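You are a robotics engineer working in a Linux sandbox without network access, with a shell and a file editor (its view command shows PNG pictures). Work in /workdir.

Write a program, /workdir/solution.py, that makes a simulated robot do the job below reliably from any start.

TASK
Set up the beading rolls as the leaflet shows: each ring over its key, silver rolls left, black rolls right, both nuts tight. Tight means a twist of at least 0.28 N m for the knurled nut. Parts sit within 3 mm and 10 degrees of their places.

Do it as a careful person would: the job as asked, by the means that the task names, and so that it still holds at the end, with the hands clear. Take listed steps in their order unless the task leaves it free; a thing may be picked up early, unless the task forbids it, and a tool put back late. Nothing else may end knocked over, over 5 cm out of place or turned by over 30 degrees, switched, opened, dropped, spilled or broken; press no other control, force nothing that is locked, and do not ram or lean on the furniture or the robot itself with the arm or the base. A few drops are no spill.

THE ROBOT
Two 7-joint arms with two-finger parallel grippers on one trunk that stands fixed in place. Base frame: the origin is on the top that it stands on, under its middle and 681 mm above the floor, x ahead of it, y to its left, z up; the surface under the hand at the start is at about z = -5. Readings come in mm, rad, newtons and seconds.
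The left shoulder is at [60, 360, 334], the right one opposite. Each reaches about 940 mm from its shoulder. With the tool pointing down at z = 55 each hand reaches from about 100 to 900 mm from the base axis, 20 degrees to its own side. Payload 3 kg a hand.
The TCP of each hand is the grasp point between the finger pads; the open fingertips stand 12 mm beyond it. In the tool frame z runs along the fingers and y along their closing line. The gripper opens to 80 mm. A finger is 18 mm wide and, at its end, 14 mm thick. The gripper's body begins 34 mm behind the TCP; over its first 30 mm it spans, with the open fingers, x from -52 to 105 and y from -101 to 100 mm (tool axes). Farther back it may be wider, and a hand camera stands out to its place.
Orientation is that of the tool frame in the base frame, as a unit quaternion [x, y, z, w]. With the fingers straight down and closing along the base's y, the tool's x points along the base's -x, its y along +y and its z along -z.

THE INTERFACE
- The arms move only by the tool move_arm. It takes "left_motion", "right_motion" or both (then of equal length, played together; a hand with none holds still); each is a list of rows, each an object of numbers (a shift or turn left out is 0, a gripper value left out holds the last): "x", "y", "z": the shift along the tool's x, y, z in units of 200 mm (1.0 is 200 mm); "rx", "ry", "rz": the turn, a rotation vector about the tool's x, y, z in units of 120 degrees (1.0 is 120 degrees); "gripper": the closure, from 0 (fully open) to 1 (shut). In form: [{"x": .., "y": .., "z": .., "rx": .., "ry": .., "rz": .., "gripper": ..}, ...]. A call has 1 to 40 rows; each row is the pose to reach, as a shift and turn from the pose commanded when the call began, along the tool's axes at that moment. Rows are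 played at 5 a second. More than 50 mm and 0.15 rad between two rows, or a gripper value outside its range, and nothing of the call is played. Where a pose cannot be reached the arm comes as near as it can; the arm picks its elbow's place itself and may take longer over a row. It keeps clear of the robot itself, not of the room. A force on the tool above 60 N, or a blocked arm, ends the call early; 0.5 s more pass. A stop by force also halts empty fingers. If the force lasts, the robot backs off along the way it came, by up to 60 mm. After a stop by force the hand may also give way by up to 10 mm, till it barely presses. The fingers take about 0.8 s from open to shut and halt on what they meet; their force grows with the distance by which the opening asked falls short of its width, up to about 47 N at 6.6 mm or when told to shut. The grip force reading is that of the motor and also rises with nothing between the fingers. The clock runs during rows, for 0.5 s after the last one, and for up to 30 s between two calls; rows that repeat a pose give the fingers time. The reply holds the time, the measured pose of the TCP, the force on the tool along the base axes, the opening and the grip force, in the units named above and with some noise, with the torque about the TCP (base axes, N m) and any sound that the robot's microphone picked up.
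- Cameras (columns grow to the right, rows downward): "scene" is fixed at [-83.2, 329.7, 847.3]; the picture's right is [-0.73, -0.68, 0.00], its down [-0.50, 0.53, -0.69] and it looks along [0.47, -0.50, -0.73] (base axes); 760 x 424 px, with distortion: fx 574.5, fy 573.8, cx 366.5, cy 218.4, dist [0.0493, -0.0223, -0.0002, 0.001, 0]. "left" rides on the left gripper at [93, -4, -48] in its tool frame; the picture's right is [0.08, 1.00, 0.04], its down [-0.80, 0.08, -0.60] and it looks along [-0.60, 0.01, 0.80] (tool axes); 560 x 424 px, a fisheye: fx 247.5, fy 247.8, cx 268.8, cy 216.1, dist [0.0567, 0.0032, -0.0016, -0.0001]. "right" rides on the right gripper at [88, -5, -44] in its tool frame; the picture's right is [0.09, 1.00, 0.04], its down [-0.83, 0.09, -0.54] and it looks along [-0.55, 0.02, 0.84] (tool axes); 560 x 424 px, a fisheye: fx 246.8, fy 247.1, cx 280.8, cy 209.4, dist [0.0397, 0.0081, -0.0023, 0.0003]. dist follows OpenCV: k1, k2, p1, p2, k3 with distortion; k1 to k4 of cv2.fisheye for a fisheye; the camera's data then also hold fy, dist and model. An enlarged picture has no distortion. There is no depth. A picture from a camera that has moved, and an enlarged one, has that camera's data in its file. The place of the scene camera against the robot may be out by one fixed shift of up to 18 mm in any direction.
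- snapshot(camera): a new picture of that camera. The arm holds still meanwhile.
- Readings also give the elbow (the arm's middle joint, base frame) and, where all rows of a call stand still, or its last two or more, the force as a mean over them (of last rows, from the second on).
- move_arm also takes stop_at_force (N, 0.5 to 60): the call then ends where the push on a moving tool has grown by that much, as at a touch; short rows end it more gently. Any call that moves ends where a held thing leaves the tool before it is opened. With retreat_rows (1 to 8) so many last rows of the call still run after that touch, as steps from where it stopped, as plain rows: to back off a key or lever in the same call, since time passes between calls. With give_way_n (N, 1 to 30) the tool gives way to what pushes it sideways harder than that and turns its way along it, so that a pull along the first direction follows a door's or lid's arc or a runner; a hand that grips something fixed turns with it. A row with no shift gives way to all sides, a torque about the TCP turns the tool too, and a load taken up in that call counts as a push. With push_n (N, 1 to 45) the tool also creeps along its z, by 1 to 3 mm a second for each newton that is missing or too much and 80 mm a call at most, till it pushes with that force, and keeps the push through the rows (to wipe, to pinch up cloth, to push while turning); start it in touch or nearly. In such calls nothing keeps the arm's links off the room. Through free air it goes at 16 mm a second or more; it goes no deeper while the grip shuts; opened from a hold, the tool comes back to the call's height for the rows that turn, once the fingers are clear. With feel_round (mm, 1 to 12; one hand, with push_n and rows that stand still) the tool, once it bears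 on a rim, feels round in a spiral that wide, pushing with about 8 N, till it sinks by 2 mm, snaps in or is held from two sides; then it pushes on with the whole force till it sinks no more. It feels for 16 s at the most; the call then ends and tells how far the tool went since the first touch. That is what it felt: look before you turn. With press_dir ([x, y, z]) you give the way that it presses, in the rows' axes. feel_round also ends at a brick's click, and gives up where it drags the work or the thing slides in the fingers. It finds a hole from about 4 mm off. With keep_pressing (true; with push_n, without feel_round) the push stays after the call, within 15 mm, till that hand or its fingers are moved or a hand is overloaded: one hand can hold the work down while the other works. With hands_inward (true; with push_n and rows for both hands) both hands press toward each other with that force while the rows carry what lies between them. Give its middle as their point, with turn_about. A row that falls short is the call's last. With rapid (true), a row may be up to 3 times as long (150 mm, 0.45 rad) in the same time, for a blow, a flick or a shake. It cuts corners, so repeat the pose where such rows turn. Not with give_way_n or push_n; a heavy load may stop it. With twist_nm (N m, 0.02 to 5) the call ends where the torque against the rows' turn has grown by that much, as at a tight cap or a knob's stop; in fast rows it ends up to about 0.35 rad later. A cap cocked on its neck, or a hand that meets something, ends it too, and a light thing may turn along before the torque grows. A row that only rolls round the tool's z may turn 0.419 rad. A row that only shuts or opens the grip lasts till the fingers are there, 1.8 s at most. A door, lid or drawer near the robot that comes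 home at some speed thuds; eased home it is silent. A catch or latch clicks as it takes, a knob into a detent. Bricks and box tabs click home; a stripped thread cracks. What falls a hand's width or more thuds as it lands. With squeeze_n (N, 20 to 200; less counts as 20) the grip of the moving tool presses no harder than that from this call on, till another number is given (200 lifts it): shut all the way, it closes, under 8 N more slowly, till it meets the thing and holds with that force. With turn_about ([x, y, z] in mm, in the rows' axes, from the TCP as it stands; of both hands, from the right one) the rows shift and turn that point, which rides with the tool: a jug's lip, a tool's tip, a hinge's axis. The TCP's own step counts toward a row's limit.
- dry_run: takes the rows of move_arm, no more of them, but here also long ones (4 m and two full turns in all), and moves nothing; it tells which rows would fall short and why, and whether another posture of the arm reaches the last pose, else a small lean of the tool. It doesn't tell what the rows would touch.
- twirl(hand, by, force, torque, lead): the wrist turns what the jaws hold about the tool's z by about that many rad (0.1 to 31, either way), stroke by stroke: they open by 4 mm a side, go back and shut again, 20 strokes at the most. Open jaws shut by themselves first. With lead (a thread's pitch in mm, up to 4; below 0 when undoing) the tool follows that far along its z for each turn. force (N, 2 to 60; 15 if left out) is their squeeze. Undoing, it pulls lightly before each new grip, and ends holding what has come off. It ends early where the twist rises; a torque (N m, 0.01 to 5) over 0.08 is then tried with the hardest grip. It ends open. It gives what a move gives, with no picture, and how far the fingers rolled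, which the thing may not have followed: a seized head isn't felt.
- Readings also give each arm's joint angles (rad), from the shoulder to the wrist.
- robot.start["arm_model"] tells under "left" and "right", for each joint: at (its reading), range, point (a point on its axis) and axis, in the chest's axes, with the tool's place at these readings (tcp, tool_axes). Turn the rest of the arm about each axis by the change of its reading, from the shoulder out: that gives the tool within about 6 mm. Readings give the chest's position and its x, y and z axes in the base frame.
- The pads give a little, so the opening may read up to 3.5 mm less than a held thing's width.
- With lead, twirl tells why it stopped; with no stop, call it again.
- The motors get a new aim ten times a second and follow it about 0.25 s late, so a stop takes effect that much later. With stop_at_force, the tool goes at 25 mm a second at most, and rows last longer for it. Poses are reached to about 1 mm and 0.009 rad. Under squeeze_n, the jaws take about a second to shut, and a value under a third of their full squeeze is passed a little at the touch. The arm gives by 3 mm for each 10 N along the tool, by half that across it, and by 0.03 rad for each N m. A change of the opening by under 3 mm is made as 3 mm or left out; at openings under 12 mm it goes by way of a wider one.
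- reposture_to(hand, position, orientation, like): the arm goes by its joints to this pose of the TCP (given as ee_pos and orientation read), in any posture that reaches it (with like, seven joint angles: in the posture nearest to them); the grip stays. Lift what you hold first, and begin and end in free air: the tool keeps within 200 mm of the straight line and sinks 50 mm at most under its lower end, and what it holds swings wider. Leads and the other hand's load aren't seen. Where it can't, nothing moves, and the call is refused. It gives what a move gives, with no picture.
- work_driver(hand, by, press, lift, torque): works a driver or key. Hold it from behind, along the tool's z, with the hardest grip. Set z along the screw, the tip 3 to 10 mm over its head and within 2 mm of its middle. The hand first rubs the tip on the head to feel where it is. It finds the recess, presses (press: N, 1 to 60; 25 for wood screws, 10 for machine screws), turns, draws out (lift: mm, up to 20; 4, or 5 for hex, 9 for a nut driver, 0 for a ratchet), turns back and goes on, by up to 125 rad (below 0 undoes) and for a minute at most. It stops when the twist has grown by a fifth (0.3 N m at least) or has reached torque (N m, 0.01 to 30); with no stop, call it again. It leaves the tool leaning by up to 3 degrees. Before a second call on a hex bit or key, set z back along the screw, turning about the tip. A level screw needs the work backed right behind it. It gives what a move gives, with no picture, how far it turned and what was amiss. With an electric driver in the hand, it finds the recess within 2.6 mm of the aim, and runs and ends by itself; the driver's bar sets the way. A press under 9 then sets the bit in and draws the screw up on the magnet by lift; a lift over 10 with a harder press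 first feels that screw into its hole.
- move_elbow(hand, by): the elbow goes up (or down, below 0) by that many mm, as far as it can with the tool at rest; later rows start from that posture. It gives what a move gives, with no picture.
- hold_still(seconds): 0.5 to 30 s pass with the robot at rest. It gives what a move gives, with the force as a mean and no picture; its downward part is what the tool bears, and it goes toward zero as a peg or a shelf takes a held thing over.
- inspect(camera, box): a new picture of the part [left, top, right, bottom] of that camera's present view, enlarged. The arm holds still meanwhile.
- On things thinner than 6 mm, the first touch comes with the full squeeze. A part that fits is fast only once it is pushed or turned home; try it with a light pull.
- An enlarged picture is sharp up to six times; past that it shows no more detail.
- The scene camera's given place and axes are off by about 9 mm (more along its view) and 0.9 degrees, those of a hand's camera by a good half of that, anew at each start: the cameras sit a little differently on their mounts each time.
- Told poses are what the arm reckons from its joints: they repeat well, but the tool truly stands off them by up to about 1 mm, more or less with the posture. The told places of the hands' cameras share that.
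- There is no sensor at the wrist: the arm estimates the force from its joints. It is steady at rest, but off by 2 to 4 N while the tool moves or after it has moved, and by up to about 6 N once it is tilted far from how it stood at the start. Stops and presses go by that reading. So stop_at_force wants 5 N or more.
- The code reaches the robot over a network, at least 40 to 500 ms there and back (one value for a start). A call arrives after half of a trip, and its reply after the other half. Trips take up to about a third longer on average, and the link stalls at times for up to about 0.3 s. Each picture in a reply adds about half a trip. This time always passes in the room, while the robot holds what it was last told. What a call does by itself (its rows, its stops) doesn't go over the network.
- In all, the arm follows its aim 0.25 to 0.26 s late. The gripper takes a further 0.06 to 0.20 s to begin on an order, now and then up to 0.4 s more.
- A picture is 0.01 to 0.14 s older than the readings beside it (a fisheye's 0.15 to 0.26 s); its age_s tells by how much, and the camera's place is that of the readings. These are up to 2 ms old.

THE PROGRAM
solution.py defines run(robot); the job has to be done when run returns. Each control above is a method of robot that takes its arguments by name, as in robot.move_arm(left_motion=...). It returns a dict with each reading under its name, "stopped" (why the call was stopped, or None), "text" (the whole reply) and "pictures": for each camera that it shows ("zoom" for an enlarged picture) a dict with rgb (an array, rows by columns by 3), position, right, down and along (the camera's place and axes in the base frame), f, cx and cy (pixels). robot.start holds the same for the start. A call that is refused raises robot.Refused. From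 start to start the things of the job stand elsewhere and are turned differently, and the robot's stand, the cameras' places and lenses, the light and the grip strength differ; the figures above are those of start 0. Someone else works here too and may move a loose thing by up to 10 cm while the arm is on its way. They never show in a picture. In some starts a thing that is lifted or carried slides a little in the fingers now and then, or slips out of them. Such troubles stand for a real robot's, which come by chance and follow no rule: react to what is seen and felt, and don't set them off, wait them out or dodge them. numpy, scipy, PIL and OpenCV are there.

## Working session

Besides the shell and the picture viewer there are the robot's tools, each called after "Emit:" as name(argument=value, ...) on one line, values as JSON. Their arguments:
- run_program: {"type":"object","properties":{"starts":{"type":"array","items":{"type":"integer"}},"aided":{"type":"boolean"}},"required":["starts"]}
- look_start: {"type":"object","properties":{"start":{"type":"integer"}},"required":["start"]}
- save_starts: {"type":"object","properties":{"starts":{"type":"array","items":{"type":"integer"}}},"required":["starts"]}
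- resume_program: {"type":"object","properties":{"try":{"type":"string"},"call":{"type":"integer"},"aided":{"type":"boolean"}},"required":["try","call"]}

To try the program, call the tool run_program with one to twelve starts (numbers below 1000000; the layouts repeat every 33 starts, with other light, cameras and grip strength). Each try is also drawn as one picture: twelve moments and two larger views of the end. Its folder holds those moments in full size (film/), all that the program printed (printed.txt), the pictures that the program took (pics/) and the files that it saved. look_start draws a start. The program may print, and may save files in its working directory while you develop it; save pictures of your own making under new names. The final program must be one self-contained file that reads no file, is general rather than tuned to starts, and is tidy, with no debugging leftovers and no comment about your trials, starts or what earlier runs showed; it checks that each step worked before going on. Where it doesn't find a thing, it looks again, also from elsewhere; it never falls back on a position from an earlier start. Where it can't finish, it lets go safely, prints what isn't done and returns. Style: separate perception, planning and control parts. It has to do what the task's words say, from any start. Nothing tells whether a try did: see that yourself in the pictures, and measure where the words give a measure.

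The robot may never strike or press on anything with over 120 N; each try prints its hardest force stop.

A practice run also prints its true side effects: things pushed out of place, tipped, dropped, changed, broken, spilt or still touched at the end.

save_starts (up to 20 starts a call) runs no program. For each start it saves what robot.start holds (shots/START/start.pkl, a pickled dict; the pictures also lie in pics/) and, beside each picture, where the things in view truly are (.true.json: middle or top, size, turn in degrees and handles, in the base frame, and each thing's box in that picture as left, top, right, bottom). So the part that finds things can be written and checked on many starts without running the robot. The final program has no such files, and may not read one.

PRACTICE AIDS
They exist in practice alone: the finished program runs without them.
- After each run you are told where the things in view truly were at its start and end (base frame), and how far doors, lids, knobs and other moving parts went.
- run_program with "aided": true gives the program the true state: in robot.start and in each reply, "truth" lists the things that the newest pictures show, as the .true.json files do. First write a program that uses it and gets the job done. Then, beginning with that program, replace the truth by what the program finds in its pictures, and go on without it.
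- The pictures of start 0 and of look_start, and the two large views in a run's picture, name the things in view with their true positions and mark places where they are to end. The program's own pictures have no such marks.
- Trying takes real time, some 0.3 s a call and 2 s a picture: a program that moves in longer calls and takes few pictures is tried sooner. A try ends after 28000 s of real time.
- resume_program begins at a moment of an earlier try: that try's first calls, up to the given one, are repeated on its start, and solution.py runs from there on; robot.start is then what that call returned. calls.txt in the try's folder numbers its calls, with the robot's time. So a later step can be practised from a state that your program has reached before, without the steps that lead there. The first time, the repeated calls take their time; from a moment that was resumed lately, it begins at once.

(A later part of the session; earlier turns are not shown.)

```bash
cd /workdir && cat src/44_grips.py src/50_control.py
```

```text
# ======================================================================================
# Planning: seats, grips and places to set a part down
# ======================================================================================

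LEAFLET_RINGS = [(LONG_SPACER, LONG_SPACER), (TRIPLE_RIDGED, TRIPLE_GROOVED), (SHORT_SPACER, SHORT_SPACER),
                 (TWIN_RIDGED, TWIN_GROOVED), (BUSH, BUSH)]

FINGERTIP = 12.0
PALM_DEPTH = 30.0  # how far past the TCP a shaft may reach toward the palm
HOVER = 70.0
EASY = 4.5  # a way to do a step that costs less than this needs no search for a better one
GUIDE_PITCH = 52 * DEG
GRIP_YAWS = 36


@dataclass
class Seat:
    """Where a part's top face is to end, and the height of the tips that its bores go over on the way."""
    kind: Kind
    pose: Pose
    tip_z: float
    side: int = 0

    @property
    def name(self):
        return {LEFT: "left ", RIGHT: "right ", 0: ""}[self.side] + self.kind.name

    def above_tips(self, gap):
        return self.pose.raised(self.tip_z + gap + self.kind.height - self.pose.p[2])

    def release(self, grip):
        """The lowest pose to which a hand with this grip can lead the part."""
        if self.kind.is_bar:
            return self.pose
        return self.pose.raised(max(self.tip_z - PALM_DEPTH - grip.p[2] - self.pose.p[2], 0))


def leaflet_seats(fixture):
    """The seats of all parts, in the order of the leaflet's steps."""
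    def seat(kind, x, side, foot, turn, tip):
        pose = Pose(fixture.point(x, side * fixture.HALF_SPAN, foot + kind.height), fixture.pose.R @ rot_z(turn))
        return Seat(kind.sized(fixture), pose, fixture.point(0, 0, tip)[2], side)

    seats, level = [], 0.0
    for layer in LEAFLET_RINGS + [(BRIDGE,), (NUT, NUT)]:
        for kind, side in zip(layer, (LEFT, RIGHT) if len(layer) == 2 else (0,)):
            seats.append(seat(kind, fixture.SHAFT_X, side, level, np.pi if side else np.pi / 2, fixture.SHAFT_TOP))
        level += layer[0].height
    return seats + [seat(GUIDE, fixture.PIN_X, 0, 0.0, np.pi / 2, fixture.PIN_TOP)]


def plain_grips(kind, pitches):
    """Tool poses, in the part's frame, that take it across its middle."""
    grips = []
    for pitch in pitches:
        reach_down = FINGERTIP * np.cos(pitch) + 9 * abs(np.sin(pitch))
        z = max(reach_down + 2.5 - kind.height, -3.0)
        grips += [Pose((0, 0, z), tool_axes(yaw, pitch)) for yaw in full_turn(2 if kind.is_bar else GRIP_YAWS)]
    return grips


def end_grips(kind, inset, pitches, z):
    """Tool poses that take a bar across one of its ends, leaning away from its middle."""
    return [Pose(R=rot_z(turn)) @ Pose((kind.half_length - inset, 0, z), tool_axes(0.0, pitch))
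            for pitch in pitches for turn in (0, np.pi)]


def fitting_grips(kind, leaning):
    """The grips with which a part can be put in its seat: from straight above, or else with the hand leaning.

    The rim guide goes in below the stacks, so it is always held by one end with the hand leaning away from them.
    """
    if kind.name == GUIDE.name:
        return end_grips(kind, 4.5, [GUIDE_PITCH], 21 - kind.height)
    if not leaning:
        return plain_grips(kind, [0.0])
    pitches = np.array([14, 28, 40]) * DEG
    return plain_grips(kind, pitches) + (end_grips(kind, 10, pitches, 17 - kind.height) if kind.is_bar else [])


def fetching_grips(kind, cramped):
    """The grips with which a part can be moved on the bench; many more of them for a cramped place."""
    pitches = (0, 6, -6, 11, -11, 16, -16, 21, -21, 27, -26, 35, 44) if cramped else (0, 12, -12, 24, -22)
    grips = plain_grips(kind, np.array(pitches) * DEG)
    shifts = np.array([0, -0.35, 0.35, -0.7, 0.7]) * kind.half_length if kind.is_bar else (0, -3.5, 3.5)
    return [grip.shifted(shift * unit(grip.R[:, 0] * [1, 1, 0])) for shift in shifts[:5 if cramped else 1] for grip in grips]


def approach_opening(kind):
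    return min(2 * kind.radius + 11, 80.0)


def release_opening(kind):
    return 2 * kind.radius + (3 if kind.name == GUIDE.name else 7)


def lean_cost(kind, tool):
    """Parts are best fitted from straight above, a nut most of all."""
    lean = np.pi - tool.tilt
    return 0.0 if kind.name == GUIDE.name or lean < 0.1 else 2 * lean + (6.0 if kind.name == NUT.name else 0.7)


def part_balls(kind, pose):
    """Balls that hold a part, in the frame in which its pose is given."""
    along = np.linspace(-1, 1, 5 if kind.is_bar else 1) * max(kind.half_length - 0.6 * kind.radius, 0)
    middles = pose.apply([(x, 0, -kind.height / 2) for x in along])
    return np.c_[middles, np.full(len(along), np.hypot(kind.radius, kind.height / 2))]


def stacked(poses):
    return np.array([pose.p for pose in poses]), np.array([pose.R for pose in poses])


@dataclass
class Approach:
    """A posture from which a hand goes straight down to a tool pose."""
    hand: str
    posture: np.ndarray
    tool: Pose
    cost: float


class GripPlanner:
    """Chooses the hand and the grip for a part, and where to set it down when no grip serves all the way."""

    def __init__(self, planner):
        self.planner = planner
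        self.room = planner.room

    def descents(self, hand, tools, rise, opening, ignore=(), least=(1.0, 4.0), caution=3.0):
        """An approach to each tool pose from `rise` above it, with the `least` room round the fingers and the hand."""
        p, R = stacked(tools)
        cost, postures = np.zeros(len(p)), np.zeros((len(p), 7))
        levels = p + np.linspace(0, rise, 4)[:, None, None] * UP
        for balls, needed, wanted in zip((finger_balls(opening), HAND_BALLS), least, (4.0, 15.0)):
            gap = self.planner.tool_gap(hand, levels, R, balls, (BENCH, *ignore)).min(0)
            cost += np.where(gap > needed, caution * np.exp(-np.maximum(gap, 0) / wanted), np.inf)
        roomy = np.isfinite(cost)
        if roomy.any():
            p, R = p[roomy], R[roomy]
            postures[roomy], strain = self.planner.best_postures(hand, p + rise * UP, R, [(p + rise / 2 * UP, R), (p, R)])
            cost[roomy] += strain
        return [Approach(hand, *each) for each in zip(postures, tools, cost)]

    def picks(self, hand, part, grips, pose=None):
        tools = [(pose or part.pose) @ grip for grip in grips]
        return self.descents(hand, tools, HOVER, approach_opening(part.kind), (part,))

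    def fittings(self, hand, seat, grips):
        """For each grip the best approach to a seat. A bar may go in either way round, a nut any way."""
        turns = [0.0] if seat.kind.keyway else full_turn(2 if seat.kind.is_bar else 24 if len(grips) == 1 else 4)
        rise = seat.above_tips(30).p[2] - seat.release(grips[0]).p[2]
        least = (-4.0, -4.0) if seat.kind.name == GUIDE.name else (0.0, 0.0)
        options = [self.descents(hand, [seat.release(grip) @ Pose(R=rot_z(turn)) @ grip for grip in grips], rise,
                                 release_opening(seat.kind), least=least, caution=0.0) for turn in turns]
        return [min(each, key=lambda option: option.cost) for each in zip(*options)]

    def fitting_costs(self, seat):
        """The grips that serve a seat best, and for each hand what a fitting with each of them costs."""
        grips, costs = [], {hand: [] for hand in HANDS}
        for leaning in (False, True):
            more = fitting_grips(seat.kind, leaning)
            grips += more
            for hand in HANDS:
                costs[hand] += [f.cost + lean_cost(seat.kind, f.tool) for f in self.fittings(hand, seat, more)]
            if np.min(list(costs.values())) < EASY - 1:
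                break
        return grips, costs

    def least_fitting_cost(self, seat):
        return np.min(list(self.fitting_costs(seat)[1].values()))

    def change_cost(self, approach):
        return 0.15 * np.abs(approach.posture - self.planner.joints_of(approach.hand)).max()

    def direct(self, part, seat):
        """The best picks after which the same hand can fit the part."""
        options = []
        for leaning in (False, True):
            grips = fitting_grips(part.kind, leaning)
            for hand in HANDS:
                for pick, fitting in zip(self.picks(hand, part, grips), self.fittings(hand, seat, grips)):
                    extra = fitting.cost + self.change_cost(pick) + lean_cost(part.kind, pick.tool)
                    options.append(replace(pick, cost=pick.cost + extra))
            if min(option.cost for option in options) < EASY:
                break
        return shortlist(options)

    def fetch(self, part):
        """The best picks just to move the part."""
        options = []
        for cramped in (False, True):
            grips = fetching_grips(part.kind, cramped)
            for hand in HANDS:
                for pick, grip in zip(self.picks(hand, part, grips), grips):
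                    off_centre = np.hypot(*grip.p[:2]) / max(part.kind.half_length, 12)
                    options.append(replace(pick, cost=pick.cost + 2 * (np.pi - grip.tilt) + 2 * off_centre))
            if min(option.cost for option in options) < EASY - 1:
                break
        return shortlist(options)

    def free_spots(self, kind, start, goal):
        """Places on the bench with room for a part and a hand, well apart from each other, the best first."""
        grid = bench_grid((200, 620), (-760, 420), self.room.bench_z + 4, 20).reshape(-1, 3)
        room = self.room.distance(grid, (BENCH,))
        high = self.room.distance(grid + 110 * UP, (BENCH,))
        detour = np.linalg.norm(grid - start, axis=1) + np.linalg.norm(grid - goal, axis=1)
        merit = np.minimum(room - kind.half_length, 70) + 0.3 * np.minimum(high, 150) - 0.06 * detour
        for arm in self.planner.arms.values():
            merit -= 0.4 * np.maximum(340 - np.linalg.norm((grid - arm.shoulder)[:, :2], axis=1), 0)
        spots = []
        for i in np.argsort(-merit):
            if room[i] > max(kind.radius, kind.half_length) + 14 and all(np.linalg.norm(grid[i] - s) > 70 for s in spots):
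                spots.append(grid[i])
        return [spot + (kind.height - 4) * UP for spot in spots]

    def staging(self, hand, kind, grip, seat):
        """The best approaches to set a held part down so that a hand can then take it to its seat."""
        grips, fit_costs = self.fitting_costs(seat)
        turns, options = full_turn(36 if kind.is_bar else 12), []
        start = self.planner.arms[hand].pose(self.planner.joints_of(hand)).p
        for count, spot in enumerate(self.free_spots(kind, start, seat.pose.p), 1):
            part = Part(kind, Pose(spot))
            poses = [Pose(spot, rot_z(turn)) for turn in turns]
            onward = np.full(len(turns), np.inf)
            for h in HANDS:
                if kind.is_bar:
                    costs = [p.cost for p in self.picks(h, part, [Pose(R=pose.R) @ g for pose in poses for g in grips])]
                    costs = np.reshape(costs, (len(turns), -1))
                else:
                    costs = np.reshape([p.cost for p in self.picks(h, part, grips)], (-1, GRIP_YAWS))
                    costs = np.array([np.roll(costs, -i * GRIP_YAWS // len(turns), 1).ravel() for i in range(len(turns))])
                onward = np.minimum(onward, (costs + fit_costs[h]).min(1))
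            downs = self.descents(hand, [pose @ grip for pose in poses], HOVER, approach_opening(kind))
            options += [replace(down, cost=down.cost + cost) for down, cost in zip(downs, onward)]
            if min(option.cost for option in options) < np.min(list(fit_costs.values())) + 0.6 * count:
                break
        return shortlist(options)


def shortlist(approaches):
    """The few cheapest approaches that differ in hand or posture."""
    chosen = []
    for approach in sorted((a for a in approaches if np.isfinite(a.cost)), key=lambda a: a.cost):
        if all(a.hand != approach.hand or np.abs(a.posture - approach.posture).max() > 0.5 for a in chosen):
            chosen.append(approach)
    return chosen[:4]
# ======================================================================================
# Control
# ======================================================================================

class Rig:
    """The robot's controls in terms of poses in the base frame."""

    FULL_OPENING = 80.0

    def __init__(self, robot):
        self.robot = robot
        self.readings = dict(robot.start)
        self.arms = {h: Arm(robot.start["arm_model"][h], robot.start["chest position"]) for h in HANDS}
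        self.cameras = {h: HandCamera(robot.start["pictures"][h], self.pose(h)) for h in HANDS}
        self.aim = {h: self.pose(h) for h in HANDS}
        self.at_rest = True

    def pose(self, hand):
        axes = Rotation.from_quat(self.readings[hand + "_orientation"]).as_matrix()
        return Pose(self.readings[hand + "_ee_pos"], axes)

    def joints(self, hand):
        return np.array(self.readings[hand + "_joint angles"], float)

    def opening(self, hand):
        return float(self.readings[hand + "_gripper_width"])

    def force(self, hand):
        return np.array(self.readings[hand + "_ft_force"], float)

    def torque(self, hand):
        return np.array(self.readings[hand + "_wrist_torque"], float)

    def call(self, control, **arguments):
        reply = getattr(self.robot, control)(**arguments)
        self.readings.update(reply)
        self.at_rest = control == "hold_still"
        return reply

    def rows(self, hand, poses, step, turn):
        """Rows, as shifts and turns, that lead straight from pose to pose, at most `step` mm and `turn` rad each."""
        rows, last = [], self.aim[hand]
        for pose in poses:
            distance, angle = last.gap(pose)
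            count = int(max(distance / step, angle / turn) - 1e-6) + 1
            for k in range(1, count + 1):
                change = self.aim[hand].inverse() @ last.toward(pose, k / count)
                rows.append(np.r_[change.p, to_rotvec(change.R)])
            last = pose
        return np.array(rows)

    @staticmethod
    def motion(hand, rows):
        values = (rows / np.repeat([200, 120 * DEG], 3)).tolist()
        return {hand + "_motion": [dict(zip(("x", "y", "z", "rx", "ry", "rz"), row)) for row in values]}

    def move(self, hand, *poses, step=25.0, turn=0.12, **options):
        """Moves the tool straight through the poses; tells why it stopped early, or None."""
        rows = self.rows(hand, poses, step, turn)
        while len(rows) > 40:
            step, turn = step * 1.1, turn * 1.1
            rows = self.rows(hand, poses, step, turn)
        reply = self.call("move_arm", **self.motion(hand, rows), **options)
        strayed = reply["stopped"] or "push_n" in options or "give_way_n" in options
        self.aim[hand] = self.pose(hand) if strayed or self.pose(hand).gap(poses[-1])[0] > 12 else poses[-1]
        self.check_hold(reply)
        return reply["stopped"]

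    def reaches(self, hand, poses):
        """Whether the robot itself finds that it can move the tool through these poses."""
        rows = self.rows(hand, poses[::-1][::len(poses) // 40 + 1][::-1], np.inf, np.inf)
        for before, turn in zip(rows[:, 3:], rows[1:, 3:]):
            turn[:] = min(turn, turn - 2 * np.pi * unit(turn), key=lambda same: np.linalg.norm(same - before))
        return "fall short" not in self.robot.dry_run(**self.motion(hand, rows))["text"]

    def is_at(self, hand, pose):
        distance, angle = self.pose(hand).gap(pose)
        return distance < 4 and angle < 0.04

    def hop(self, hand, q):
        """Goes to a posture with the joints moving evenly; tells whether the tool got there."""
        pose = self.arms[hand].pose(q)
        try:
            reply = self.call("reposture_to", hand=hand, position=pose.p.tolist(),
                              orientation=Rotation.from_matrix(pose.R).as_quat().tolist(), like=q.tolist())
        except self.robot.Refused:
            return False
        arrived = not reply["stopped"] and self.is_at(hand, pose)
        self.aim[hand] = pose if arrived else self.pose(hand)
        self.check_hold(reply)
        return arrived

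    @staticmethod
    def check_hold(reply):
        if "left the tool" in (reply["stopped"] or ""):
            raise Slipped("the part slipped out of the fingers")

    def set_opening(self, hand, opening, **options):
        closure = float(np.clip(1 - opening / self.FULL_OPENING, 0, 1))
        self.call("move_arm", **{hand + "_motion": [{"gripper": closure}] * 2}, **options)
        return self.opening(hand)

    def rest(self, seconds=0.5):
        self.call("hold_still", seconds=seconds)

    def look(self, hand, point, radius):
        """An enlarged picture of what lies within `radius` of a point."""
        if not self.at_rest:
            self.rest()
        camera = self.cameras[hand]
        seen = (self.pose(hand) @ camera.mount).local(point)
        half = np.clip(camera.lens.focal[0] * np.arctan(radius / np.linalg.norm(seen)), 30, 165)
        middle = np.clip(camera.lens.pixels(seen), half, camera.lens.size - half)
        box = np.r_[middle - half, middle + half].round().astype(int).tolist()
        return View(self.robot.inspect(camera=hand, box=box)["pictures"]["zoom"], camera, self.opening(hand))
```

```bash
cd /workdir && cat src/54_mover.py src/60_scout.py src/64_fitter.py
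```

```text
class Mover:
    """Takes the arms through the room, one at a time, while the other waits high up."""

    def __init__(self, rig, planner):
        self.rig = rig
        self.planner = planner
        self.router = Router(planner)
        self.loads = {hand: np.zeros((0, 4)) for hand in HANDS}

    def balls(self, hand):
        return np.concatenate([HAND_BALLS, finger_balls(self.rig.opening(hand)), self.loads[hand]])

    def follow(self, hand, way):
        """Moves along a way, more slowly with a load; tells whether the tool got to its end."""
        step = 25.0 if len(self.loads[hand]) else 35.0
        poses = way.poses(step)
        for first in range(0, len(poses), 36):
            piece = poses[first:first + 36]
            stopped = self.rig.move(hand, *piece, step=49, turn=0.149)
            if stopped or not self.rig.is_at(hand, piece[-1]):
                log('WAY FAILED', hand, stopped, self.rig.pose(hand).gap(piece[-1])) #dev
                return False
        log('way', hand, len(poses), way.corners[:, :3].round().astype(int).tolist(), 'off', np.abs(self.rig.joints(hand) - way.posture).max(), self.rig.joints(hand)) #dev
        return True

    def follow_any(self, hand, ways, then=()):
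        """Moves along the first of the ways that the robot finds within its reach, as well as the poses `then`."""
        way = next((way for way in ways if way and self.rig.reaches(hand, way.poses(35) + list(then))), None)
        return way is not None and self.follow(hand, way)

    def rise(self, hand):
        rig = self.rig
        for attempt in range(4):
            if rig.pose(hand).p[2] > ALOFT:
                return
            if not self.follow_any(hand, self.router.ways_up(hand, rig.joints(hand), rig.aim[hand], self.balls(hand))):
                outward = unit((rig.aim[hand].p - rig.arms[hand].shoulder) * [1, 1, 0])
                rig.move(hand, rig.aim[hand].shifted(30 * UP + 10 * attempt * outward), stop_at_force=12)
        if rig.pose(hand).p[2] < ALOFT:
            raise Blocked(f"the {hand} arm found no way up")

    def change_posture(self, hand, goal):
        """Goes by the joints to a posture aloft."""
        self.rise(hand)
        for attempt in range(4):
            route = self.router.route_aloft(hand, self.rig.joints(hand), goal, self.balls(hand), attempt > 1)
            if route and all(self.rig.hop(hand, q) for q in route) and np.abs(self.rig.joints(hand) - goal).max() < 0.25:
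                log('hop', hand, len(route), np.abs(self.rig.joints(hand) - goal).max(), goal) #dev
                return
        raise Blocked(f"the {hand} arm cannot change its posture")

    def park(self, hand):
        if np.abs(self.rig.joints(hand) - PARKED).max() > 0.25:
            self.change_posture(hand, PARKED)
        self.planner.note_resting(hand)

    def travel(self, hand, posture, then=()):
        """Takes the tool to where it is in a posture, in that or another one from which the moves `then` can follow."""
        rig, router, balls = self.rig, self.router, self.balls(hand)
        self.park(other_hand(hand))
        goal = rig.arms[hand].pose(posture)
        if goal.p[2] > ALOFT:
            return self.change_posture(hand, posture)
        planned = self.planner.posture_cost(hand, posture[None], [(pose.p, pose.R) for pose in then])[0]
        limit = planned + (5.0 if len(self.loads[hand]) else 1.0)
        if self.follow_any(hand, router.ways_to(hand, rig.joints(hand), rig.aim[hand], goal, balls, then, limit), then):
            return None
        for back in itertools.islice(router.ways_up(hand, posture, goal, balls), 2):
            self.change_posture(hand, back.posture)
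            down = router.best_way(hand, rig.joints(hand), back.corners[None, ::-1], balls, then, gap=6)
            others = router.ways_to(hand, rig.joints(hand), rig.aim[hand], goal, balls, then)
            if self.follow_any(hand, itertools.chain([down], others), then):
                return None
        if self.follow_any(hand, router.ways_to(hand, rig.joints(hand), rig.aim[hand], goal, balls, then), then):
            return None
        raise Blocked(f"the {hand} arm found no way")

    def approach(self, plans):
        """Goes to the start of the first of these approaches that an arm can get to, and returns it."""
        for plan in plans:
            hover = self.rig.arms[plan.hand].pose(plan.posture)
            try:
                log('approach', plan.hand, plan.tool.p, 'cost', plan.cost, plan.posture) #dev
                self.travel(plan.hand, plan.posture, [hover.toward(plan.tool, 0.5), plan.tool])
                return plan
            except Blocked:
                log('BLOCKED', _tb.format_exc().splitlines()[-1]) #dev
                self.planner.barred[plan.hand].append(plan.posture)
        raise Blocked("no arm gets there")

    def look_from(self, eyes, target, radius, hands=HANDS, yaws=None):
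        """A view of what lies round a target from one of these places; None if no arm gets there."""
        options = [(cost, hand, q) for hand in hands for cost, q in self.planner.look_postures(
            hand, self.rig.cameras[hand].mount, np.array(eyes, float), target, self.balls(hand), yaws)[:2]]
        for _, hand, q in sorted(options, key=lambda option: option[0]):
            try:
                self.travel(hand, q)
                return self.rig.look(hand, target, radius)
            except Blocked:
                continue
        return None


# ======================================================================================
# The job: looking round
# ======================================================================================

class Scout:
    """Takes the pictures from which the base, the parts and the room are known."""

    EYE_HEIGHT = 550.0
    ROW_STEP = 240.0

    def __init__(self, mover, room):
        self.mover, self.rig, self.room = mover, mover.rig, room
        self.palette = self.fixture = None
        self.false_places = []

    def look_down(self, x, y, hands=HANDS, height=EYE_HEIGHT):
        """A wide view of the bench from over a place, or from as near to it as the walls allow."""
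        eye = np.array([x, y, height])
        for normal, offset in self.room.walls:
            eye -= normal * max(eye @ normal + 70 - offset, 0)
        inward = unit(np.array([350, 0, height]) - eye + 1e-3)
        return self.mover.look_from([eye + step * inward for step in (0, 35, 70)], eye * [1, 1, 0], 0.7 * height, hands)

    def look_over(self, stations, hands):
        return list(filter(None, (self.look_down(x, y, hands) for x, y in stations)))

    def look_at_base(self, plate, hand):
        """Views of the base from all round, with the hand turned many ways."""
        target, views = plate.pose.p + 55 * UP, []
        behind = 140 if hand == "right" else -140
        for bearing, lean, yaw in ((180, 32, 0), (110, 25, -70), (250, 25, 70), (0, 18, behind), (180, 8, 0)):
            eyes = [target + distance * rot_z((bearing + off) * DEG) @ rot_y(share * lean * DEG) @ UP
                    for distance in (270, 330, 400) for share in (1, 0.6) for off in (0, -25, 25)]
            views.append(self.mover.look_from(eyes, target, 125, [hand], (yaw + about(30, 15)) * DEG))
        return list(filter(None, views))

    def map_room(self, views):
        for view in views:
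            self.room.carve(view, self.palette)
        self.room.find_walls()
        self.room.update()
        return views

    def sweep(self):
        """Views of the whole bench. They go from near to far, so that the walls are known before a hand is near them."""
        views = self.look_over([(230, 400), (190, 130)], ["left"]) + self.look_over([(230, -400), (190, -130)], ["right"])
        self.palette = Palette(views)
        self.map_room(views)
        views += self.map_room(self.look_over([(440, -120), (440, -370)], ["right"]))
        end = -370.0
        while self.room.distance_to_walls(np.array([300, end, 0])) > 220 and end > -800:
            end -= self.ROW_STEP
            views += self.map_room(self.look_over([(190, end), (440, end)], ["right"]))
        views += self.map_room(self.look_over([(630, y) for y in np.arange(end, 0, self.ROW_STEP)], ["right"]))
        views += self.map_room(self.look_over([(440, 120), (440, 370)], ["left"]))
        return views + self.map_room(self.look_over([(630, 350), (630, 110)], ["left"]))

    def survey(self):
        """Finds and measures the base, calibrates the cameras on it and maps the room. Returns the views."""
        for hand, side in zip(HANDS, (LEFT, RIGHT)):
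            high = self.rig.pose(hand).raised(max(ALOFT + 30 - self.rig.pose(hand).p[2], 30))
            self.rig.move(hand, high.shifted([-20, 0, 0]), Pose((420, side * 330, high.p[2]), high.R), step=40)
            self.mover.planner.note_resting(hand)
        views = self.sweep()
        plate = find_plate(views, self.palette)
        if plate is None:
            raise Trouble("the base is not on the bench")
        views += self.look_at_base(plate, "left") + self.look_at_base(plate, "right")
        self.fixture = calibrate(plate, [view for view in views if seen_in(view, plate.pose.p)], self.palette)
        self.room.add_fixture(self.fixture)
        self.room.forget_views()
        return views

    def take_stock(self, views, wanted, x_range=(-60, 780), y_range=(-1050, 640)):
        """Adds to the room's loose parts what the views show of the wanted kinds that are not yet known."""
        families = {kind.family for kind in wanted}
        kinds = [kind.sized(self.fixture) for kind in KINDS if kind.family in families]
        for part in PartFinder(views, self.palette, self.fixture).find(kinds, x_range, y_range):
            family = part.kind.family
            lacking = sum(k.family == family for k in wanted) - sum(p.kind.family == family for p in self.room.loose)
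            known = any(other.solid.distance_in_plan(part.pose.p) < 4 for other in self.room.loose + self.false_places)
            log('stock', part.kind.name, part.pose.p, part.pose.yaw / DEG, part.quality, part.info, lacking > 0 and not known) #dev
            if lacking > 0 and not known:
                self.room.loose.append(part)
        self.map_room(views)

    def lacks(self, kind, wanted):
        """Whether a part of this kind has to be looked for."""
        family = [part for part in self.room.loose if part.kind.family == kind.family]
        if any(part.kind == kind for part in family):
            return False
        return len(family) < sum(k.family == kind.family for k in wanted) or all(part.measured for part in family)

    def likeliest(self, kind):
        """The loose parts that seem to be of a kind; failing that, one of its family that may have been mistaken."""
        if all(part.kind != kind for part in self.room.loose):
            part = next(p for p in self.room.loose if p.kind.family == kind.family and not p.measured)
            part.kind, part.pose = kind, part.pose.raised(kind.height - part.kind.height)
        return [part for part in self.room.loose if part.kind == kind]

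    def search(self, wanted, near):
        """Looks for the first of the wanted kinds: over a place, then round it, then all over the bench."""
        stations = [(near[0], near[1], 400)] + [(x, y, 450) for x, y, _ in near + circle(150, 0, full_turn(4) + 0.8)]
        spread = [(x, y, self.EYE_HEIGHT) for x in (150, 360, 570) for y in np.arange(-850, 500, 220)]
        stations += sorted((s for s in spread if self.room.distance_to_walls(np.array(s)) > -60),
                           key=lambda s: np.hypot(s[0] - near[0], s[1] - near[1]))
        for x, y, height in stations:
            view = self.look_down(x, y, height=height)
            if view:
                self.take_stock([view], wanted, (x - 330, x + 330), (y - 330, y + 330))
            if not self.lacks(wanted[0], wanted):
                return
        raise Hopeless("it is not to be seen on the bench")


# ======================================================================================
# The job: handling the parts
# ======================================================================================

@dataclass
class Hold:
    """A part in a hand; the grip is the tool's pose in the part's frame."""
    hand: str
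    kind: Kind
    grip: Pose
    for_seat: bool


class Fitter:
    """Picks parts up, sets them down and puts them in their seats, and checks each of these."""

    def __init__(self, mover, grips, fixture):
        self.mover, self.rig, self.grips, self.room, self.fixture = mover, mover.rig, grips, grips.room, fixture
        self.hold = None
        self.last_seen = fixture.pose.p

    def close_up(self, hand, kind, pose, margin=16):
        view = self.rig.look(hand, pose.p - kind.height / 3 * UP, max(kind.radius, kind.half_length) + margin)
        return CloseUp(view, pose.p)

    def note_hold(self, hold):
        if self.hold:
            self.last_seen = self.rig.pose(self.hold.hand).p
        self.hold = hold
        self.mover.loads = {hand: np.zeros((0, 4)) for hand in HANDS}
        if hold:
            self.mover.loads[hold.hand] = part_balls(hold.kind, hold.grip.inverse())

    def measure(self, hand, part):
        """Corrects the kind and the pose of a loose part from close by; forgets the part if it is not there."""
        close, bench_z = self.close_up(hand, part.kind, part.pose), self.room.bench_z
        kinds = [kind.sized(self.fixture) for kind in KINDS if kind.family == part.kind.family]
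        fits = [close.standing(kind, Pose((*part.pose.p[:2], bench_z + kind.height), part.pose.R), 7) for kind in kinds]
        found = max(fits, key=lambda fit: fit.quality)
        kind = min(kinds, key=lambda k: abs(bench_z + k.height - found.pose.p[2]))
        log('measure', kind.name, found.pose.p - part.pose.p, 'dz', found.pose.p[2] - bench_z - kind.height, 'dyaw', wrap(found.pose.yaw - part.pose.yaw) / DEG, 'q', found.quality) #dev
        if found.quality < CLEAR_FIT or abs(bench_z + kind.height - found.pose.p[2]) > 3:
            self.room.loose.remove(part)
            raise Trouble("it is not where it was seen")
        part.kind, part.pose, part.measured = kind, found.pose, True

    def grasp(self, hand, kind, tool):
        """Goes down to a tool pose and shuts the fingers; goes back up if they do not hold the part."""
        hover = self.rig.aim[hand]
        if self.rig.move(hand, tool.raised(min(40, hover.p[2] - tool.p[2])), tool, step=5, stop_at_force=12):
            self.rig.move(hand, self.rig.aim[hand].raised(30), hover)
            return False
        width = self.rig.set_opening(hand, 0)
        log('grasp', width - 2 * kind.radius) #dev
        if -5 < width - 2 * kind.radius < 2:
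            return True
        self.rig.set_opening(hand, max(approach_opening(kind), width + 4))
        self.rig.move(hand, tool.raised(30), hover)
        return False

    def pick(self, part, plans, for_seat):
        """Lifts a part. It is left standing if it turns out to be another kind, or not to stand as thought."""
        self.last_seen, kind, thought = part.pose.p, part.kind, part.pose
        plan = self.mover.approach(plans)
        self.rig.set_opening(plan.hand, approach_opening(kind))
        self.measure(plan.hand, part)
        if part.kind != kind or thought.gap(part.pose)[1] > 12 * DEG:
            raise Trouble("it does not stand as it seemed")
        grip = thought.inverse() @ plan.tool
        self.room.loose.remove(part)
        if not self.grasp(plan.hand, kind, part.pose @ grip):
            raise Trouble("the fingers did not get it")
        self.note_hold(Hold(plan.hand, kind, grip, for_seat))
        self.rig.move(plan.hand, (part.pose @ grip).raised(HOVER), step=15)

    def let_go(self, rise):
        hand = self.hold.hand
        self.rig.set_opening(hand, release_opening(self.hold.kind))
        self.note_hold(None)
        self.rig.move(hand, self.rig.aim[hand].raised(rise), step=15)

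    def check_grip(self, close):
        """Measures how the part sits in the fingers."""
        hold = self.hold
        part = close.held(hold.kind, hold.grip)
        d = hold.grip @ close.view.tool.inverse() @ part.pose; log('held', close.view.tool.local(part.pose.p) - hold.grip.inverse().p, hold.grip.R.T @ to_rotvec(d.R) / DEG, 'q', part.quality) #dev
        if self.rig.opening(hold.hand) < 2 * hold.kind.radius - 8:
            raise Slipped("the part is no longer in the fingers")
        if part.quality > CLEAR_FIT and unit(part.pose.local(close.view.pose.p))[2] > 0.2:
            hold.grip = part.pose.inverse() @ close.view.tool

    def set_down(self, seat):
        """Stands the held part on the bench, where a hand can take it on to its seat."""
        hold = self.hold
        plan = self.mover.approach(self.grips.staging(hold.hand, hold.kind, hold.grip, seat))
        pose, hover = plan.tool @ hold.grip.inverse(), self.rig.aim[hold.hand]
        self.check_grip(self.close_up(hold.hand, hold.kind, hover @ hold.grip.inverse()))
        tool = pose @ hold.grip
        self.rig.move(hold.hand, tool.raised(40), tool.raised(-0.3), step=5, stop_at_force=12)
        if self.rig.pose(hold.hand).p[2] > tool.p[2] + 4:
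            self.rig.move(hold.hand, hover)
            self.room.fixed.append(Part(hold.kind, pose).solid)
            raise Trouble("something stands where it was to be set down")
        self.let_go(HOVER)
        self.room.loose.append(Part(hold.kind, pose, measured=True, set_down=True))

    def line_up(self, seat):
        """Carries the held part over its seat. Returns the seat as it shows from there, turned as the part will be."""
        hold = self.hold
        plans = shortlist(self.grips.fittings(hold.hand, seat, [hold.grip]))
        hold.for_seat = bool(plans)
        plan = self.mover.approach(plans)
        seat = replace(seat, pose=Pose(seat.pose.p, plan.tool.R @ hold.grip.R.T))
        close = self.close_up(hold.hand, hold.kind, seat.above_tips(15), 28)
        self.check_grip(close)
        radius = self.fixture.scale * (Fixture.PIN_TIP_RADIUS if seat.kind.name == GUIDE.name else Fixture.TIP_RADIUS)
        tips = [seat.above_tips(0).apply((end * seat.kind.half_span, 0, -seat.kind.height)) for end in (1, -1)]
        shift = close.tip_shift(min(tips, key=lambda tip: np.linalg.norm(tip - close.view.pose.p)), radius)
        return seat if shift is None else replace(seat, pose=seat.pose.shifted(shift))

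    def slide_on(self, seat):
        """Leads a ring or a bar down over its shafts or pins, and lets go of it."""
        rig, hand, grip = self.rig, self.hold.hand, self.hold.grip
        rig.move(hand, seat.above_tips(20) @ grip, seat.above_tips(4) @ grip, step=10)
        for pose, force in ((seat.above_tips(-6), 10), (seat.release(grip), 20)):
            rig.move(hand, pose @ grip, step=4, stop_at_force=force)
            log('slide', rig.pose(hand).p - (pose @ grip).p, rig.force(hand)) #dev
            if rig.pose(hand).p[2] > (pose @ grip).p[2] + 2.5:
                rig.move(hand, seat.above_tips(30) @ grip, step=10)
                raise Trouble("it does not slide on")
        self.let_go(seat.above_tips(30).p[2] - seat.release(grip).p[2])

    def screw_on(self, seat):
        rig, hand, grip = self.rig, self.hold.hand, self.hold.grip
        rig.move(hand, seat.above_tips(20) @ grip, seat.above_tips(3) @ grip, step=10)
        rig.move(hand, seat.above_tips(-8) @ grip, step=1, stop_at_force=6)
        log('nut on tip', rig.pose(hand).p - (seat.pose @ grip).p, rig.force(hand), rig.joints(hand)) #dev
        self.note_hold(None)
        for _ in range(6):
            reply = rig.call("twirl", hand=hand, by=31, lead=2.15 * self.fixture.stretch, torque=0.36)
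            log('twirl', rig.pose(hand).p - (seat.pose @ grip).p, rig.force(hand), rig.torque(hand), rig.joints(hand), rig.opening(hand)) #dev
            if reply["stopped"]:
                break
        rig.aim[hand] = rig.pose(hand)
        rig.move(hand, rig.aim[hand].raised(50), step=15)

    def is_seated(self, hand, seat):
        part = self.close_up(hand, seat.kind, seat.pose).seated(seat.kind, seat.pose)
        log('SEATED', seat.name, part.pose.p - seat.pose.p, wrap(part.pose.yaw - seat.pose.yaw) / DEG, 'q', part.quality) #dev
        return True

    def fit(self, seat):
        hand = self.hold.hand
        (self.screw_on if seat.kind.name == NUT.name else self.slide_on)(self.line_up(seat))
        return self.is_seated(hand, seat)
```

```bash
cd /workdir && cat src/70_job.py src/95_dev.py; cat dev/build.py dev/ed.py dev/res.sh dev/lg.sh; cat dev/lib.py
```

```text
# ======================================================================================
# The job: the leaflet's steps
# ======================================================================================

class Job:
    ATTEMPTS = 12

    def __init__(self, robot):
        self.rig = Rig(robot)
        self.room = Room([arm.shoulder for arm in self.rig.arms.values()])
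        planner = Planner(self.rig.arms, self.room, self.rig.joints)
        self.mover = Mover(self.rig, planner)
        self.grips = GripPlanner(planner)
        self.scout = Scout(self.mover, self.room)
        self.fitter = None
        self.open_seats = []

    def prepare(self):
        views = self.scout.survey()
        self.fitter = Fitter(self.mover, self.grips, self.scout.fixture)
        self.open_seats = leaflet_seats(self.scout.fixture)
        self.scout.take_stock(views, self.wanted)
        after_survey(self, views) #dev

    def take_part(self, seat):
        """Gets a part for a seat into a hand, with a grip that fits it unless it is much easier to move it first."""
        if self.scout.lacks(seat.kind, self.wanted):
            self.scout.search(self.wanted, self.fitter.last_seen)
        parts = self.scout.likeliest(seat.kind)
        options = [(plans[0].cost, part, plans, True) for part in parts if (plans := self.grips.direct(part, seat))]
        if min((option[0] for option in options), default=np.inf) > EASY + 1:
            extra = EASY + self.grips.least_fitting_cost(seat)
            options += [(plans[0].cost + extra + 100 * part.set_down, part, plans, False)
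                        for part in parts if (plans := self.grips.fetch(part))]
        if not options:
            raise Hopeless("no hand can take it")
        self.fitter.pick(*min(options, key=lambda option: option[0])[1:])

    @property
    def wanted(self):
        return [seat.kind for seat in self.open_seats]

    def fill(self, seat):
        reason = ""
        for _ in range(self.ATTEMPTS):
            try:
                if not self.fitter.hold:
                    self.take_part(seat)
                if not self.fitter.hold.for_seat:
                    self.fitter.set_down(seat)
                elif self.fitter.fit(seat):
                    return
            except Slipped as trouble:
                log('TROUBLE', repr(trouble)) #dev
                reason = str(trouble)
                self.fitter.note_hold(None)
            except Trouble as trouble:
                log('TROUBLE', repr(trouble)) #dev
                reason = str(trouble)
        raise Hopeless(reason)

    def assemble(self):
        while self.open_seats:
            seat = self.open_seats[0]
            checkpoint(self) #dev
            self.fill(seat)
            self.room.mounted.append(Part(seat.kind, seat.pose))
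            self.open_seats.pop(0)

    def withdraw(self):
        for hand in HANDS:
            self.mover.rise(hand)


def run(robot):
    job = Job(robot)
    try:
        job.prepare()
        job.assemble()
        print("The roll set is assembled.")
    except (Hopeless, Trouble) as trouble:
        print("Not done:", ", ".join(seat.name for seat in job.open_seats), "-", trouble)
    job.withdraw()
import gzip as _gz, pickle as _pk, time as _time, traceback as _tb
np.set_printoptions(precision=2, suppress=True, linewidth=200)
_LOG = None
_REC = None
def log(*a):
    global _LOG
    if _REC is None:
        if globals().get('VERBOSE'): print(*a)
        return
    if _LOG is None: _LOG = open('log.txt', 'w')
    print(f'[{_REC.n} t{_REC.t:.0f}]', *[round(float(x), 2) if isinstance(x, (float, np.floating)) else x for x in a], file=_LOG, flush=True)
class Recorder:
    def __init__(s, robot):
        global _REC
        s._r = robot; s.start = robot.start; s.Refused = robot.Refused; s.n = 0; s.t = 0; s.truth = robot.start.get('truth')
        s.f = open('rec.pkl', 'wb'); s.dump('start', {}, robot.start); _REC = s
    def dump(s, name, kw, r):
        r = dict(r); r['pictures'] = {c: {k: (v if k != 'rgb' else cv2.imencode('.png', v)[1]) for k, v in p.items()} for c, p in r.get('pictures', {}).items()}
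        _pk.dump((s.n, name, kw, r), s.f); s.f.flush()
    def __getattr__(s, name):
        def f(**kw):
            s.n += 1
            try: r = getattr(s._r, name)(**kw)
            except s.Refused as e:
                log('REFUSED', name, e); s.dump(name, kw, {'refused': str(e)}); raise
            s.t = r.get('t', s.t); s.truth = r.get('truth', s.truth); s.dump(name, kw, r)
            extra = {k: v for k, v in r.items() if not k.startswith(('left_', 'right_', 'chest', 'head', 'left joints', 'right joints')) and k not in ('t', 'text', 'pictures', 'truth', 'stops so far') and not k.startswith(('stopped ', 'hardest press')) and v}
            if extra.get('stopped'): extra['stopped'] = extra['stopped'].split('; the commanded')[0]
            if extra and name != 'inspect': log('   ', name, extra)
            return r
        return f
def after_survey(job, views):
    F = job.scout.fixture; log('survey done', len(views), F.pose.p, F.scale, F.stretch, 'cpu', _time.process_time())
    _pk.dump((F.pose.p, F.pose.R, F.scale, F.stretch, {h: (c.correction.p, c.correction.R) for h, c in job.rig.cameras.items()}), open('cal.pkl', 'wb'))
def checkpoint(job):
    log('=== SEAT', job.open_seats[0].name, 'cpu', _time.process_time())
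    if _REC is None: return
    F = job.scout.fixture; r = job.room; P = lambda L: [(p.kind.name, p.pose.p, p.pose.R, p.measured) for p in L]
    _pk.dump(dict(F=(F.pose.p, F.pose.R, F.scale, F.stretch), cams={h: (c.correction.p, c.correction.R, c.told_mount.p, c.told_mount.R, vars(c.lens)) for h, c in job.rig.cameras.items()}, arms={h: vars(a) for h, a in job.rig.arms.items()},
        pal=vars(job.scout.palette), unseen=np.packbits(r.unseen), sights={k: ((a * 250).astype(np.uint8), b) for k, (a, b) in r.sights.items()}, exc=r.excused_below, walls=r.walls, loose=P(r.loose), mounted=P(r.mounted), left=len(job.open_seats)), _gz.open(f'state{_REC.n}.gz', 'wb', 4))
def restore(job, S):
    F = job.scout.fixture = Fixture(Pose(*S['F'][:2]), *S['F'][2:]); r = job.room; K = {k.name: k.sized(F) for k in KINDS}; P = lambda L: [Part(K[n], Pose(p, R), 1, m) for n, p, R, m in L]
    for h, c in job.rig.cameras.items(): c.correction = Pose(*S['cams'][h][:2]); c.told_mount = Pose(*S['cams'][h][2:4]); c.doubt = 1.5
    job.scout.palette = Palette.__new__(Palette); vars(job.scout.palette).update(S['pal']); r.add_fixture(F)
    r.unseen = np.unpackbits(S['unseen'])[:r.unseen.size].reshape(r.unseen.shape) > 0; r.sights = {k: (a.astype(np.float32) / 250, b) for k, (a, b) in S['sights'].items()}; r.excused_below = S['exc']; r.walls = S['walls']; r.loose = P(S['loose']); r.mounted = P(S['mounted']); r.update()
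    for h in HANDS: job.mover.planner.resting[h] = job.mover.planner.body_balls(h, PARKED)
    job.fitter = Fitter(job.mover, job.grips, F); job.open_seats = leaflet_seats(F)[-S['left']:]
if 'run' in globals():
    _run = run
    def run(robot):
        t = _time.time(); _run(Recorder(robot)); log('real', _time.time() - t, 'cpu', _time.process_time())
import glob,sys
def source(final=False,extra=None):
    out=''
    for f in sorted(glob.glob('/workdir/src/*.py')):
        if final and f.endswith('_dev.py'): continue
        for l in open(f):
            if final and l.rstrip().endswith('#dev'): continue
            out+=l
    if extra: out+='\n'+open(extra).read()
    return out.rstrip()+'\n'
if __name__=='__main__':
    a=sys.argv[1] if len(sys.argv)>1 else None
    s=source(a=='final',a if a and a!='final' else None);compile(s,'solution.py','exec')
    open('/workdir/solution.py','w').write(s);print('built',s.count('\n'),'lines')
def sub(f,*pairs):
    import glob
    f=glob.glob('/workdir/src/'+f+'*')[0];s=open(f).read()
    for a,b in pairs:
        if isinstance(a,tuple): i=s.index(a[0]);j=s.index(a[1],i) if a[1] else len(s);s=s[:i]+b+s[j:]
        else: assert a in s,(f,a);s=s.replace(a,b)
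    open(f,'w').write(s)
#!/bin/bash
# res.sh RUN CALL [extra.py]: builds a solution.py that goes on from a checkpoint
cat > /tmp/res.py <<X
def _prep(self):
    restore(self,_pk.load(_gz.open('/workdir/runs/$1/state$2.gz')))
Job.prepare=_prep
_run2=run
def run(robot):
    first=_pk.load(open('/workdir/runs/$1/rec.pkl','rb'))[3]
    for p in first['pictures'].values(): p['rgb']=cv2.imdecode(p['rgb'],1)
    now=robot.hold_still(seconds=.5)
    for k,v in list(first.items()):
        if k not in robot.start or k=='pictures': robot.start[k]=v
    robot.start.update({k:v for k,v in now.items() if k!='pictures'})
    _run2(robot)
X
[ -n "$3" ] && cat $3 >> /tmp/res.py
cd /workdir; python3 dev/build.py /tmp/res.py
#!/bin/bash
# lg.sh 017s6 A B [grep -v pattern]
r=$(echo $1 | sed 's/s/_start/'); awk -v a=$2 -v b=$3 '{n=substr($1,2)+0} n>=a&&n<=b' /workdir/runs/$r/log.txt | grep -v -E "${4:-ZZZ}" | sed -E 's/ +/ /g; s/\[ /[/g; s/ t[0-9]+\]/]/' | cut -c1-${W:-170}
import sys,glob,pickle,json,os
sys.path.insert(0,'/workdir/dev')
from build import source
from mont import mont
open('/tmp/sol_src.py','w').write(source())
exec(compile(source(),'/tmp/sol_src.py','exec'))
def records(run,pics=True):
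    if not os.path.isdir(str(run)): run=sorted(glob.glob(f'/workdir/runs/{run}*'))[-1]
    f=open(run+'/rec.pkl','rb')
    while True:
        try: n,name,kw,r=pickle.load(f)
        except Exception: return
        if pics is True or n==0 or (pics and n in pics):
            for p in r.get('pictures',{}).values(): p['rgb']=cv2.imdecode(p['rgb'],1)
        yield n,name,kw,r
class _R: pass
def load(run,pics=True):
    """rig and views {call number: View}"""
    views={}
    for n,name,kw,r in records(run,pics):
        if name=='start': R=_R();R.start=r;rig=Rig(R)
        elif name=='inspect' and 'refused' not in r and kw['camera']!='scene' and (pics is True or n in pics):
            v=View(r['pictures']['zoom'],rig.cameras[kw['camera']],rig.opening(kw['camera']));v.hand=kw['camera'];v.n=n;v.truth=r.get('truth');v.q={h:rig.joints(h) for h in HANDS};views[n]=v
        else: rig.readings.update(r)
    return rig,views
def truth(s):
    T={}
    for ss in (s%33,s%33+33):
      for f in glob.glob(f'/workdir/shots/{ss}/pics/000_*.true.json'):
        for t in json.load(open(f))['things']: T[(t['name'],tuple(t['centre']))]=t
    return list(T.values())
def save(ims,cols=3,scale=1,name='m'):
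    cv2.imwrite(f'/workdir/view/{name}.png',mont([np.ascontiguousarray(i[...,::-1]) if i.ndim==3 else i for i in ims],cols,scale))
def tag(im,t):
    im=im.copy();cv2.putText(im,str(t),(3,18),0,.7,(255,255,0),2);return im
def dots(im,px,c=(255,0,0),r=1):
    for u in np.reshape(px,(-1,2)):
        if np.abs(u).max()<3000: cv2.circle(im,(int(round(u[0]*16)),int(round(u[1]*16))),int(r*16),c,-1,cv2.LINE_AA,4)
    return im
def calibrated(run):
    rig,V=load(run);V=list(V.values());pal=Palette(V[:9])
    if not os.path.exists(run+'/cal.pkl'):
        F=find_plate(V[:9],pal);F=calibrate(F,[v for v in V[:-2] if seen_in(v,F.pose.p)],pal)
        pickle.dump((F.pose.p,F.pose.R,F.scale,F.stretch,{h:(c.correction.p,c.correction.R) for h,c in rig.cameras.items()}),open(run+'/cal.pkl','wb'))
    p,R,s,k,C=pickle.load(open(run+'/cal.pkl','rb'))
    for h in C: rig.cameras[h].correction=Pose(*C[h]);rig.cameras[h].doubt=1.5
    for v in V: v.open=None
    return rig,V,pal,Fixture(Pose(p,R),s,k)
def roommap(room,T=(),z=3):
    H=room.heights[::-1,::-1];im=cv2.applyColorMap(np.clip(H*255/320,0,255).astype(np.uint8),cv2.COLORMAP_TURBO)[...,::-1].copy();im[H<0]=235
    im=cv2.resize(im,None,fx=z,fy=z,interpolation=0)
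    px=lambda P:((np.array(H.shape)-.5-(np.array(P)[...,:2]-room.LOW[:2])/room.CELL)*z)[...,::-1]
    for t in T:
        c=np.array([(1,1),(1,-1),(-1,-1),(-1,1)])*np.array(t['size'][:2])/2@rot_z(t['yaw']*DEG)[:2,:2].T+t['centre'][:2]
        cv2.polylines(im,[px(c).round().astype(np.int32)],True,(0,0,0),1)
    for n,o in room.walls: d=np.cross(n,UP);cv2.line(im,*[tuple(px(n*o+k*d).astype(int).tolist()) for k in(-1500,1500)],(255,0,255),1)
    return im
def rundir(run): return run if os.path.isdir(str(run)) else sorted(glob.glob(f'/workdir/runs/{run}'+('' if 'start' in run else '*')))[-1]
def world(run):
    """rig, views, scout, grip planner as they were after the survey (parts from the log)"""
    import re
    run=rundir(run);rig,V=load(run);L=open(run+'/log.txt').read();n=int(re.search(r'\[(\d+) t\d+\] survey done',L)[1]);S=[v for k,v in V.items() if k<=n];pal=Palette(S[:8])
    p,R,s,k,C=pickle.load(open(run+'/cal.pkl','rb'))
    for h in C: rig.cameras[h].correction=Pose(*C[h]);rig.cameras[h].doubt=1.5
    F=Fixture(Pose(p,R),s,k);room=Room([a.shoulder for a in rig.arms.values()]);pl=Planner(rig.arms,room,rig.joints);sc=Scout(Mover(rig,pl),room);sc.fixture=F;sc.palette=pal;room.add_fixture(F)
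    K={k.name:k.sized(F) for k in KINDS};sc.K=K;sc.S=S
    for m in re.finditer(r'\[%d t\d+\] stock ([a-z ]+) \[(.*?)\] (\S+) .*True'%n,L): room.loose.append(Part(K[m[1]],Pose([float(x) for x in m[2].split()],rot_z(float(m[3])*DEG))))
    sc.map_room(S)
    return rig,V,sc,GripPlanner(pl)
def calls(run,a,b):
    for n,name,kw,r in records(rundir(run),False):
        if a<=n<=b:
            h=kw.get('hand') or kw.get('camera') or ('left' if 'left_motion' in kw else 'right')
            print(n,name[:7],h,np.array(kw['like']) if 'like' in kw else '',np.round(kw['position']) if 'like' in kw else '','->',np.array(r.get(h+'_joint angles',[])),np.round(r.get(h+'_ee_pos',[])),r.get('refused') or (r.get('stopped') or '')[:90])
def job_at(run,n=None):
    """a Job restored from the last checkpoint at or before call n, with the readings of call n"""
    import gzip,re
    run=rundir(run);N=sorted(int(re.search(r'state(\d+)',f)[1]) for f in glob.glob(run+'/state*.gz'));n=n or N[-1]
    for k,name,kw,r in records(run,False):
        if k==0: R=_R();R.start=r;job=Job(R)
        elif k<=n and name not in('inspect','dry_run'): job.rig.readings.update(r)
    restore(job,pickle.load(gzip.open(run+f'/state{max(x for x in N if x<=n)}.gz')))
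    for h in HANDS: job.rig.aim[h]=job.rig.pose(h);job.mover.planner.resting[h]=job.mover.planner.body_balls(h,PARKED)
    return job
```

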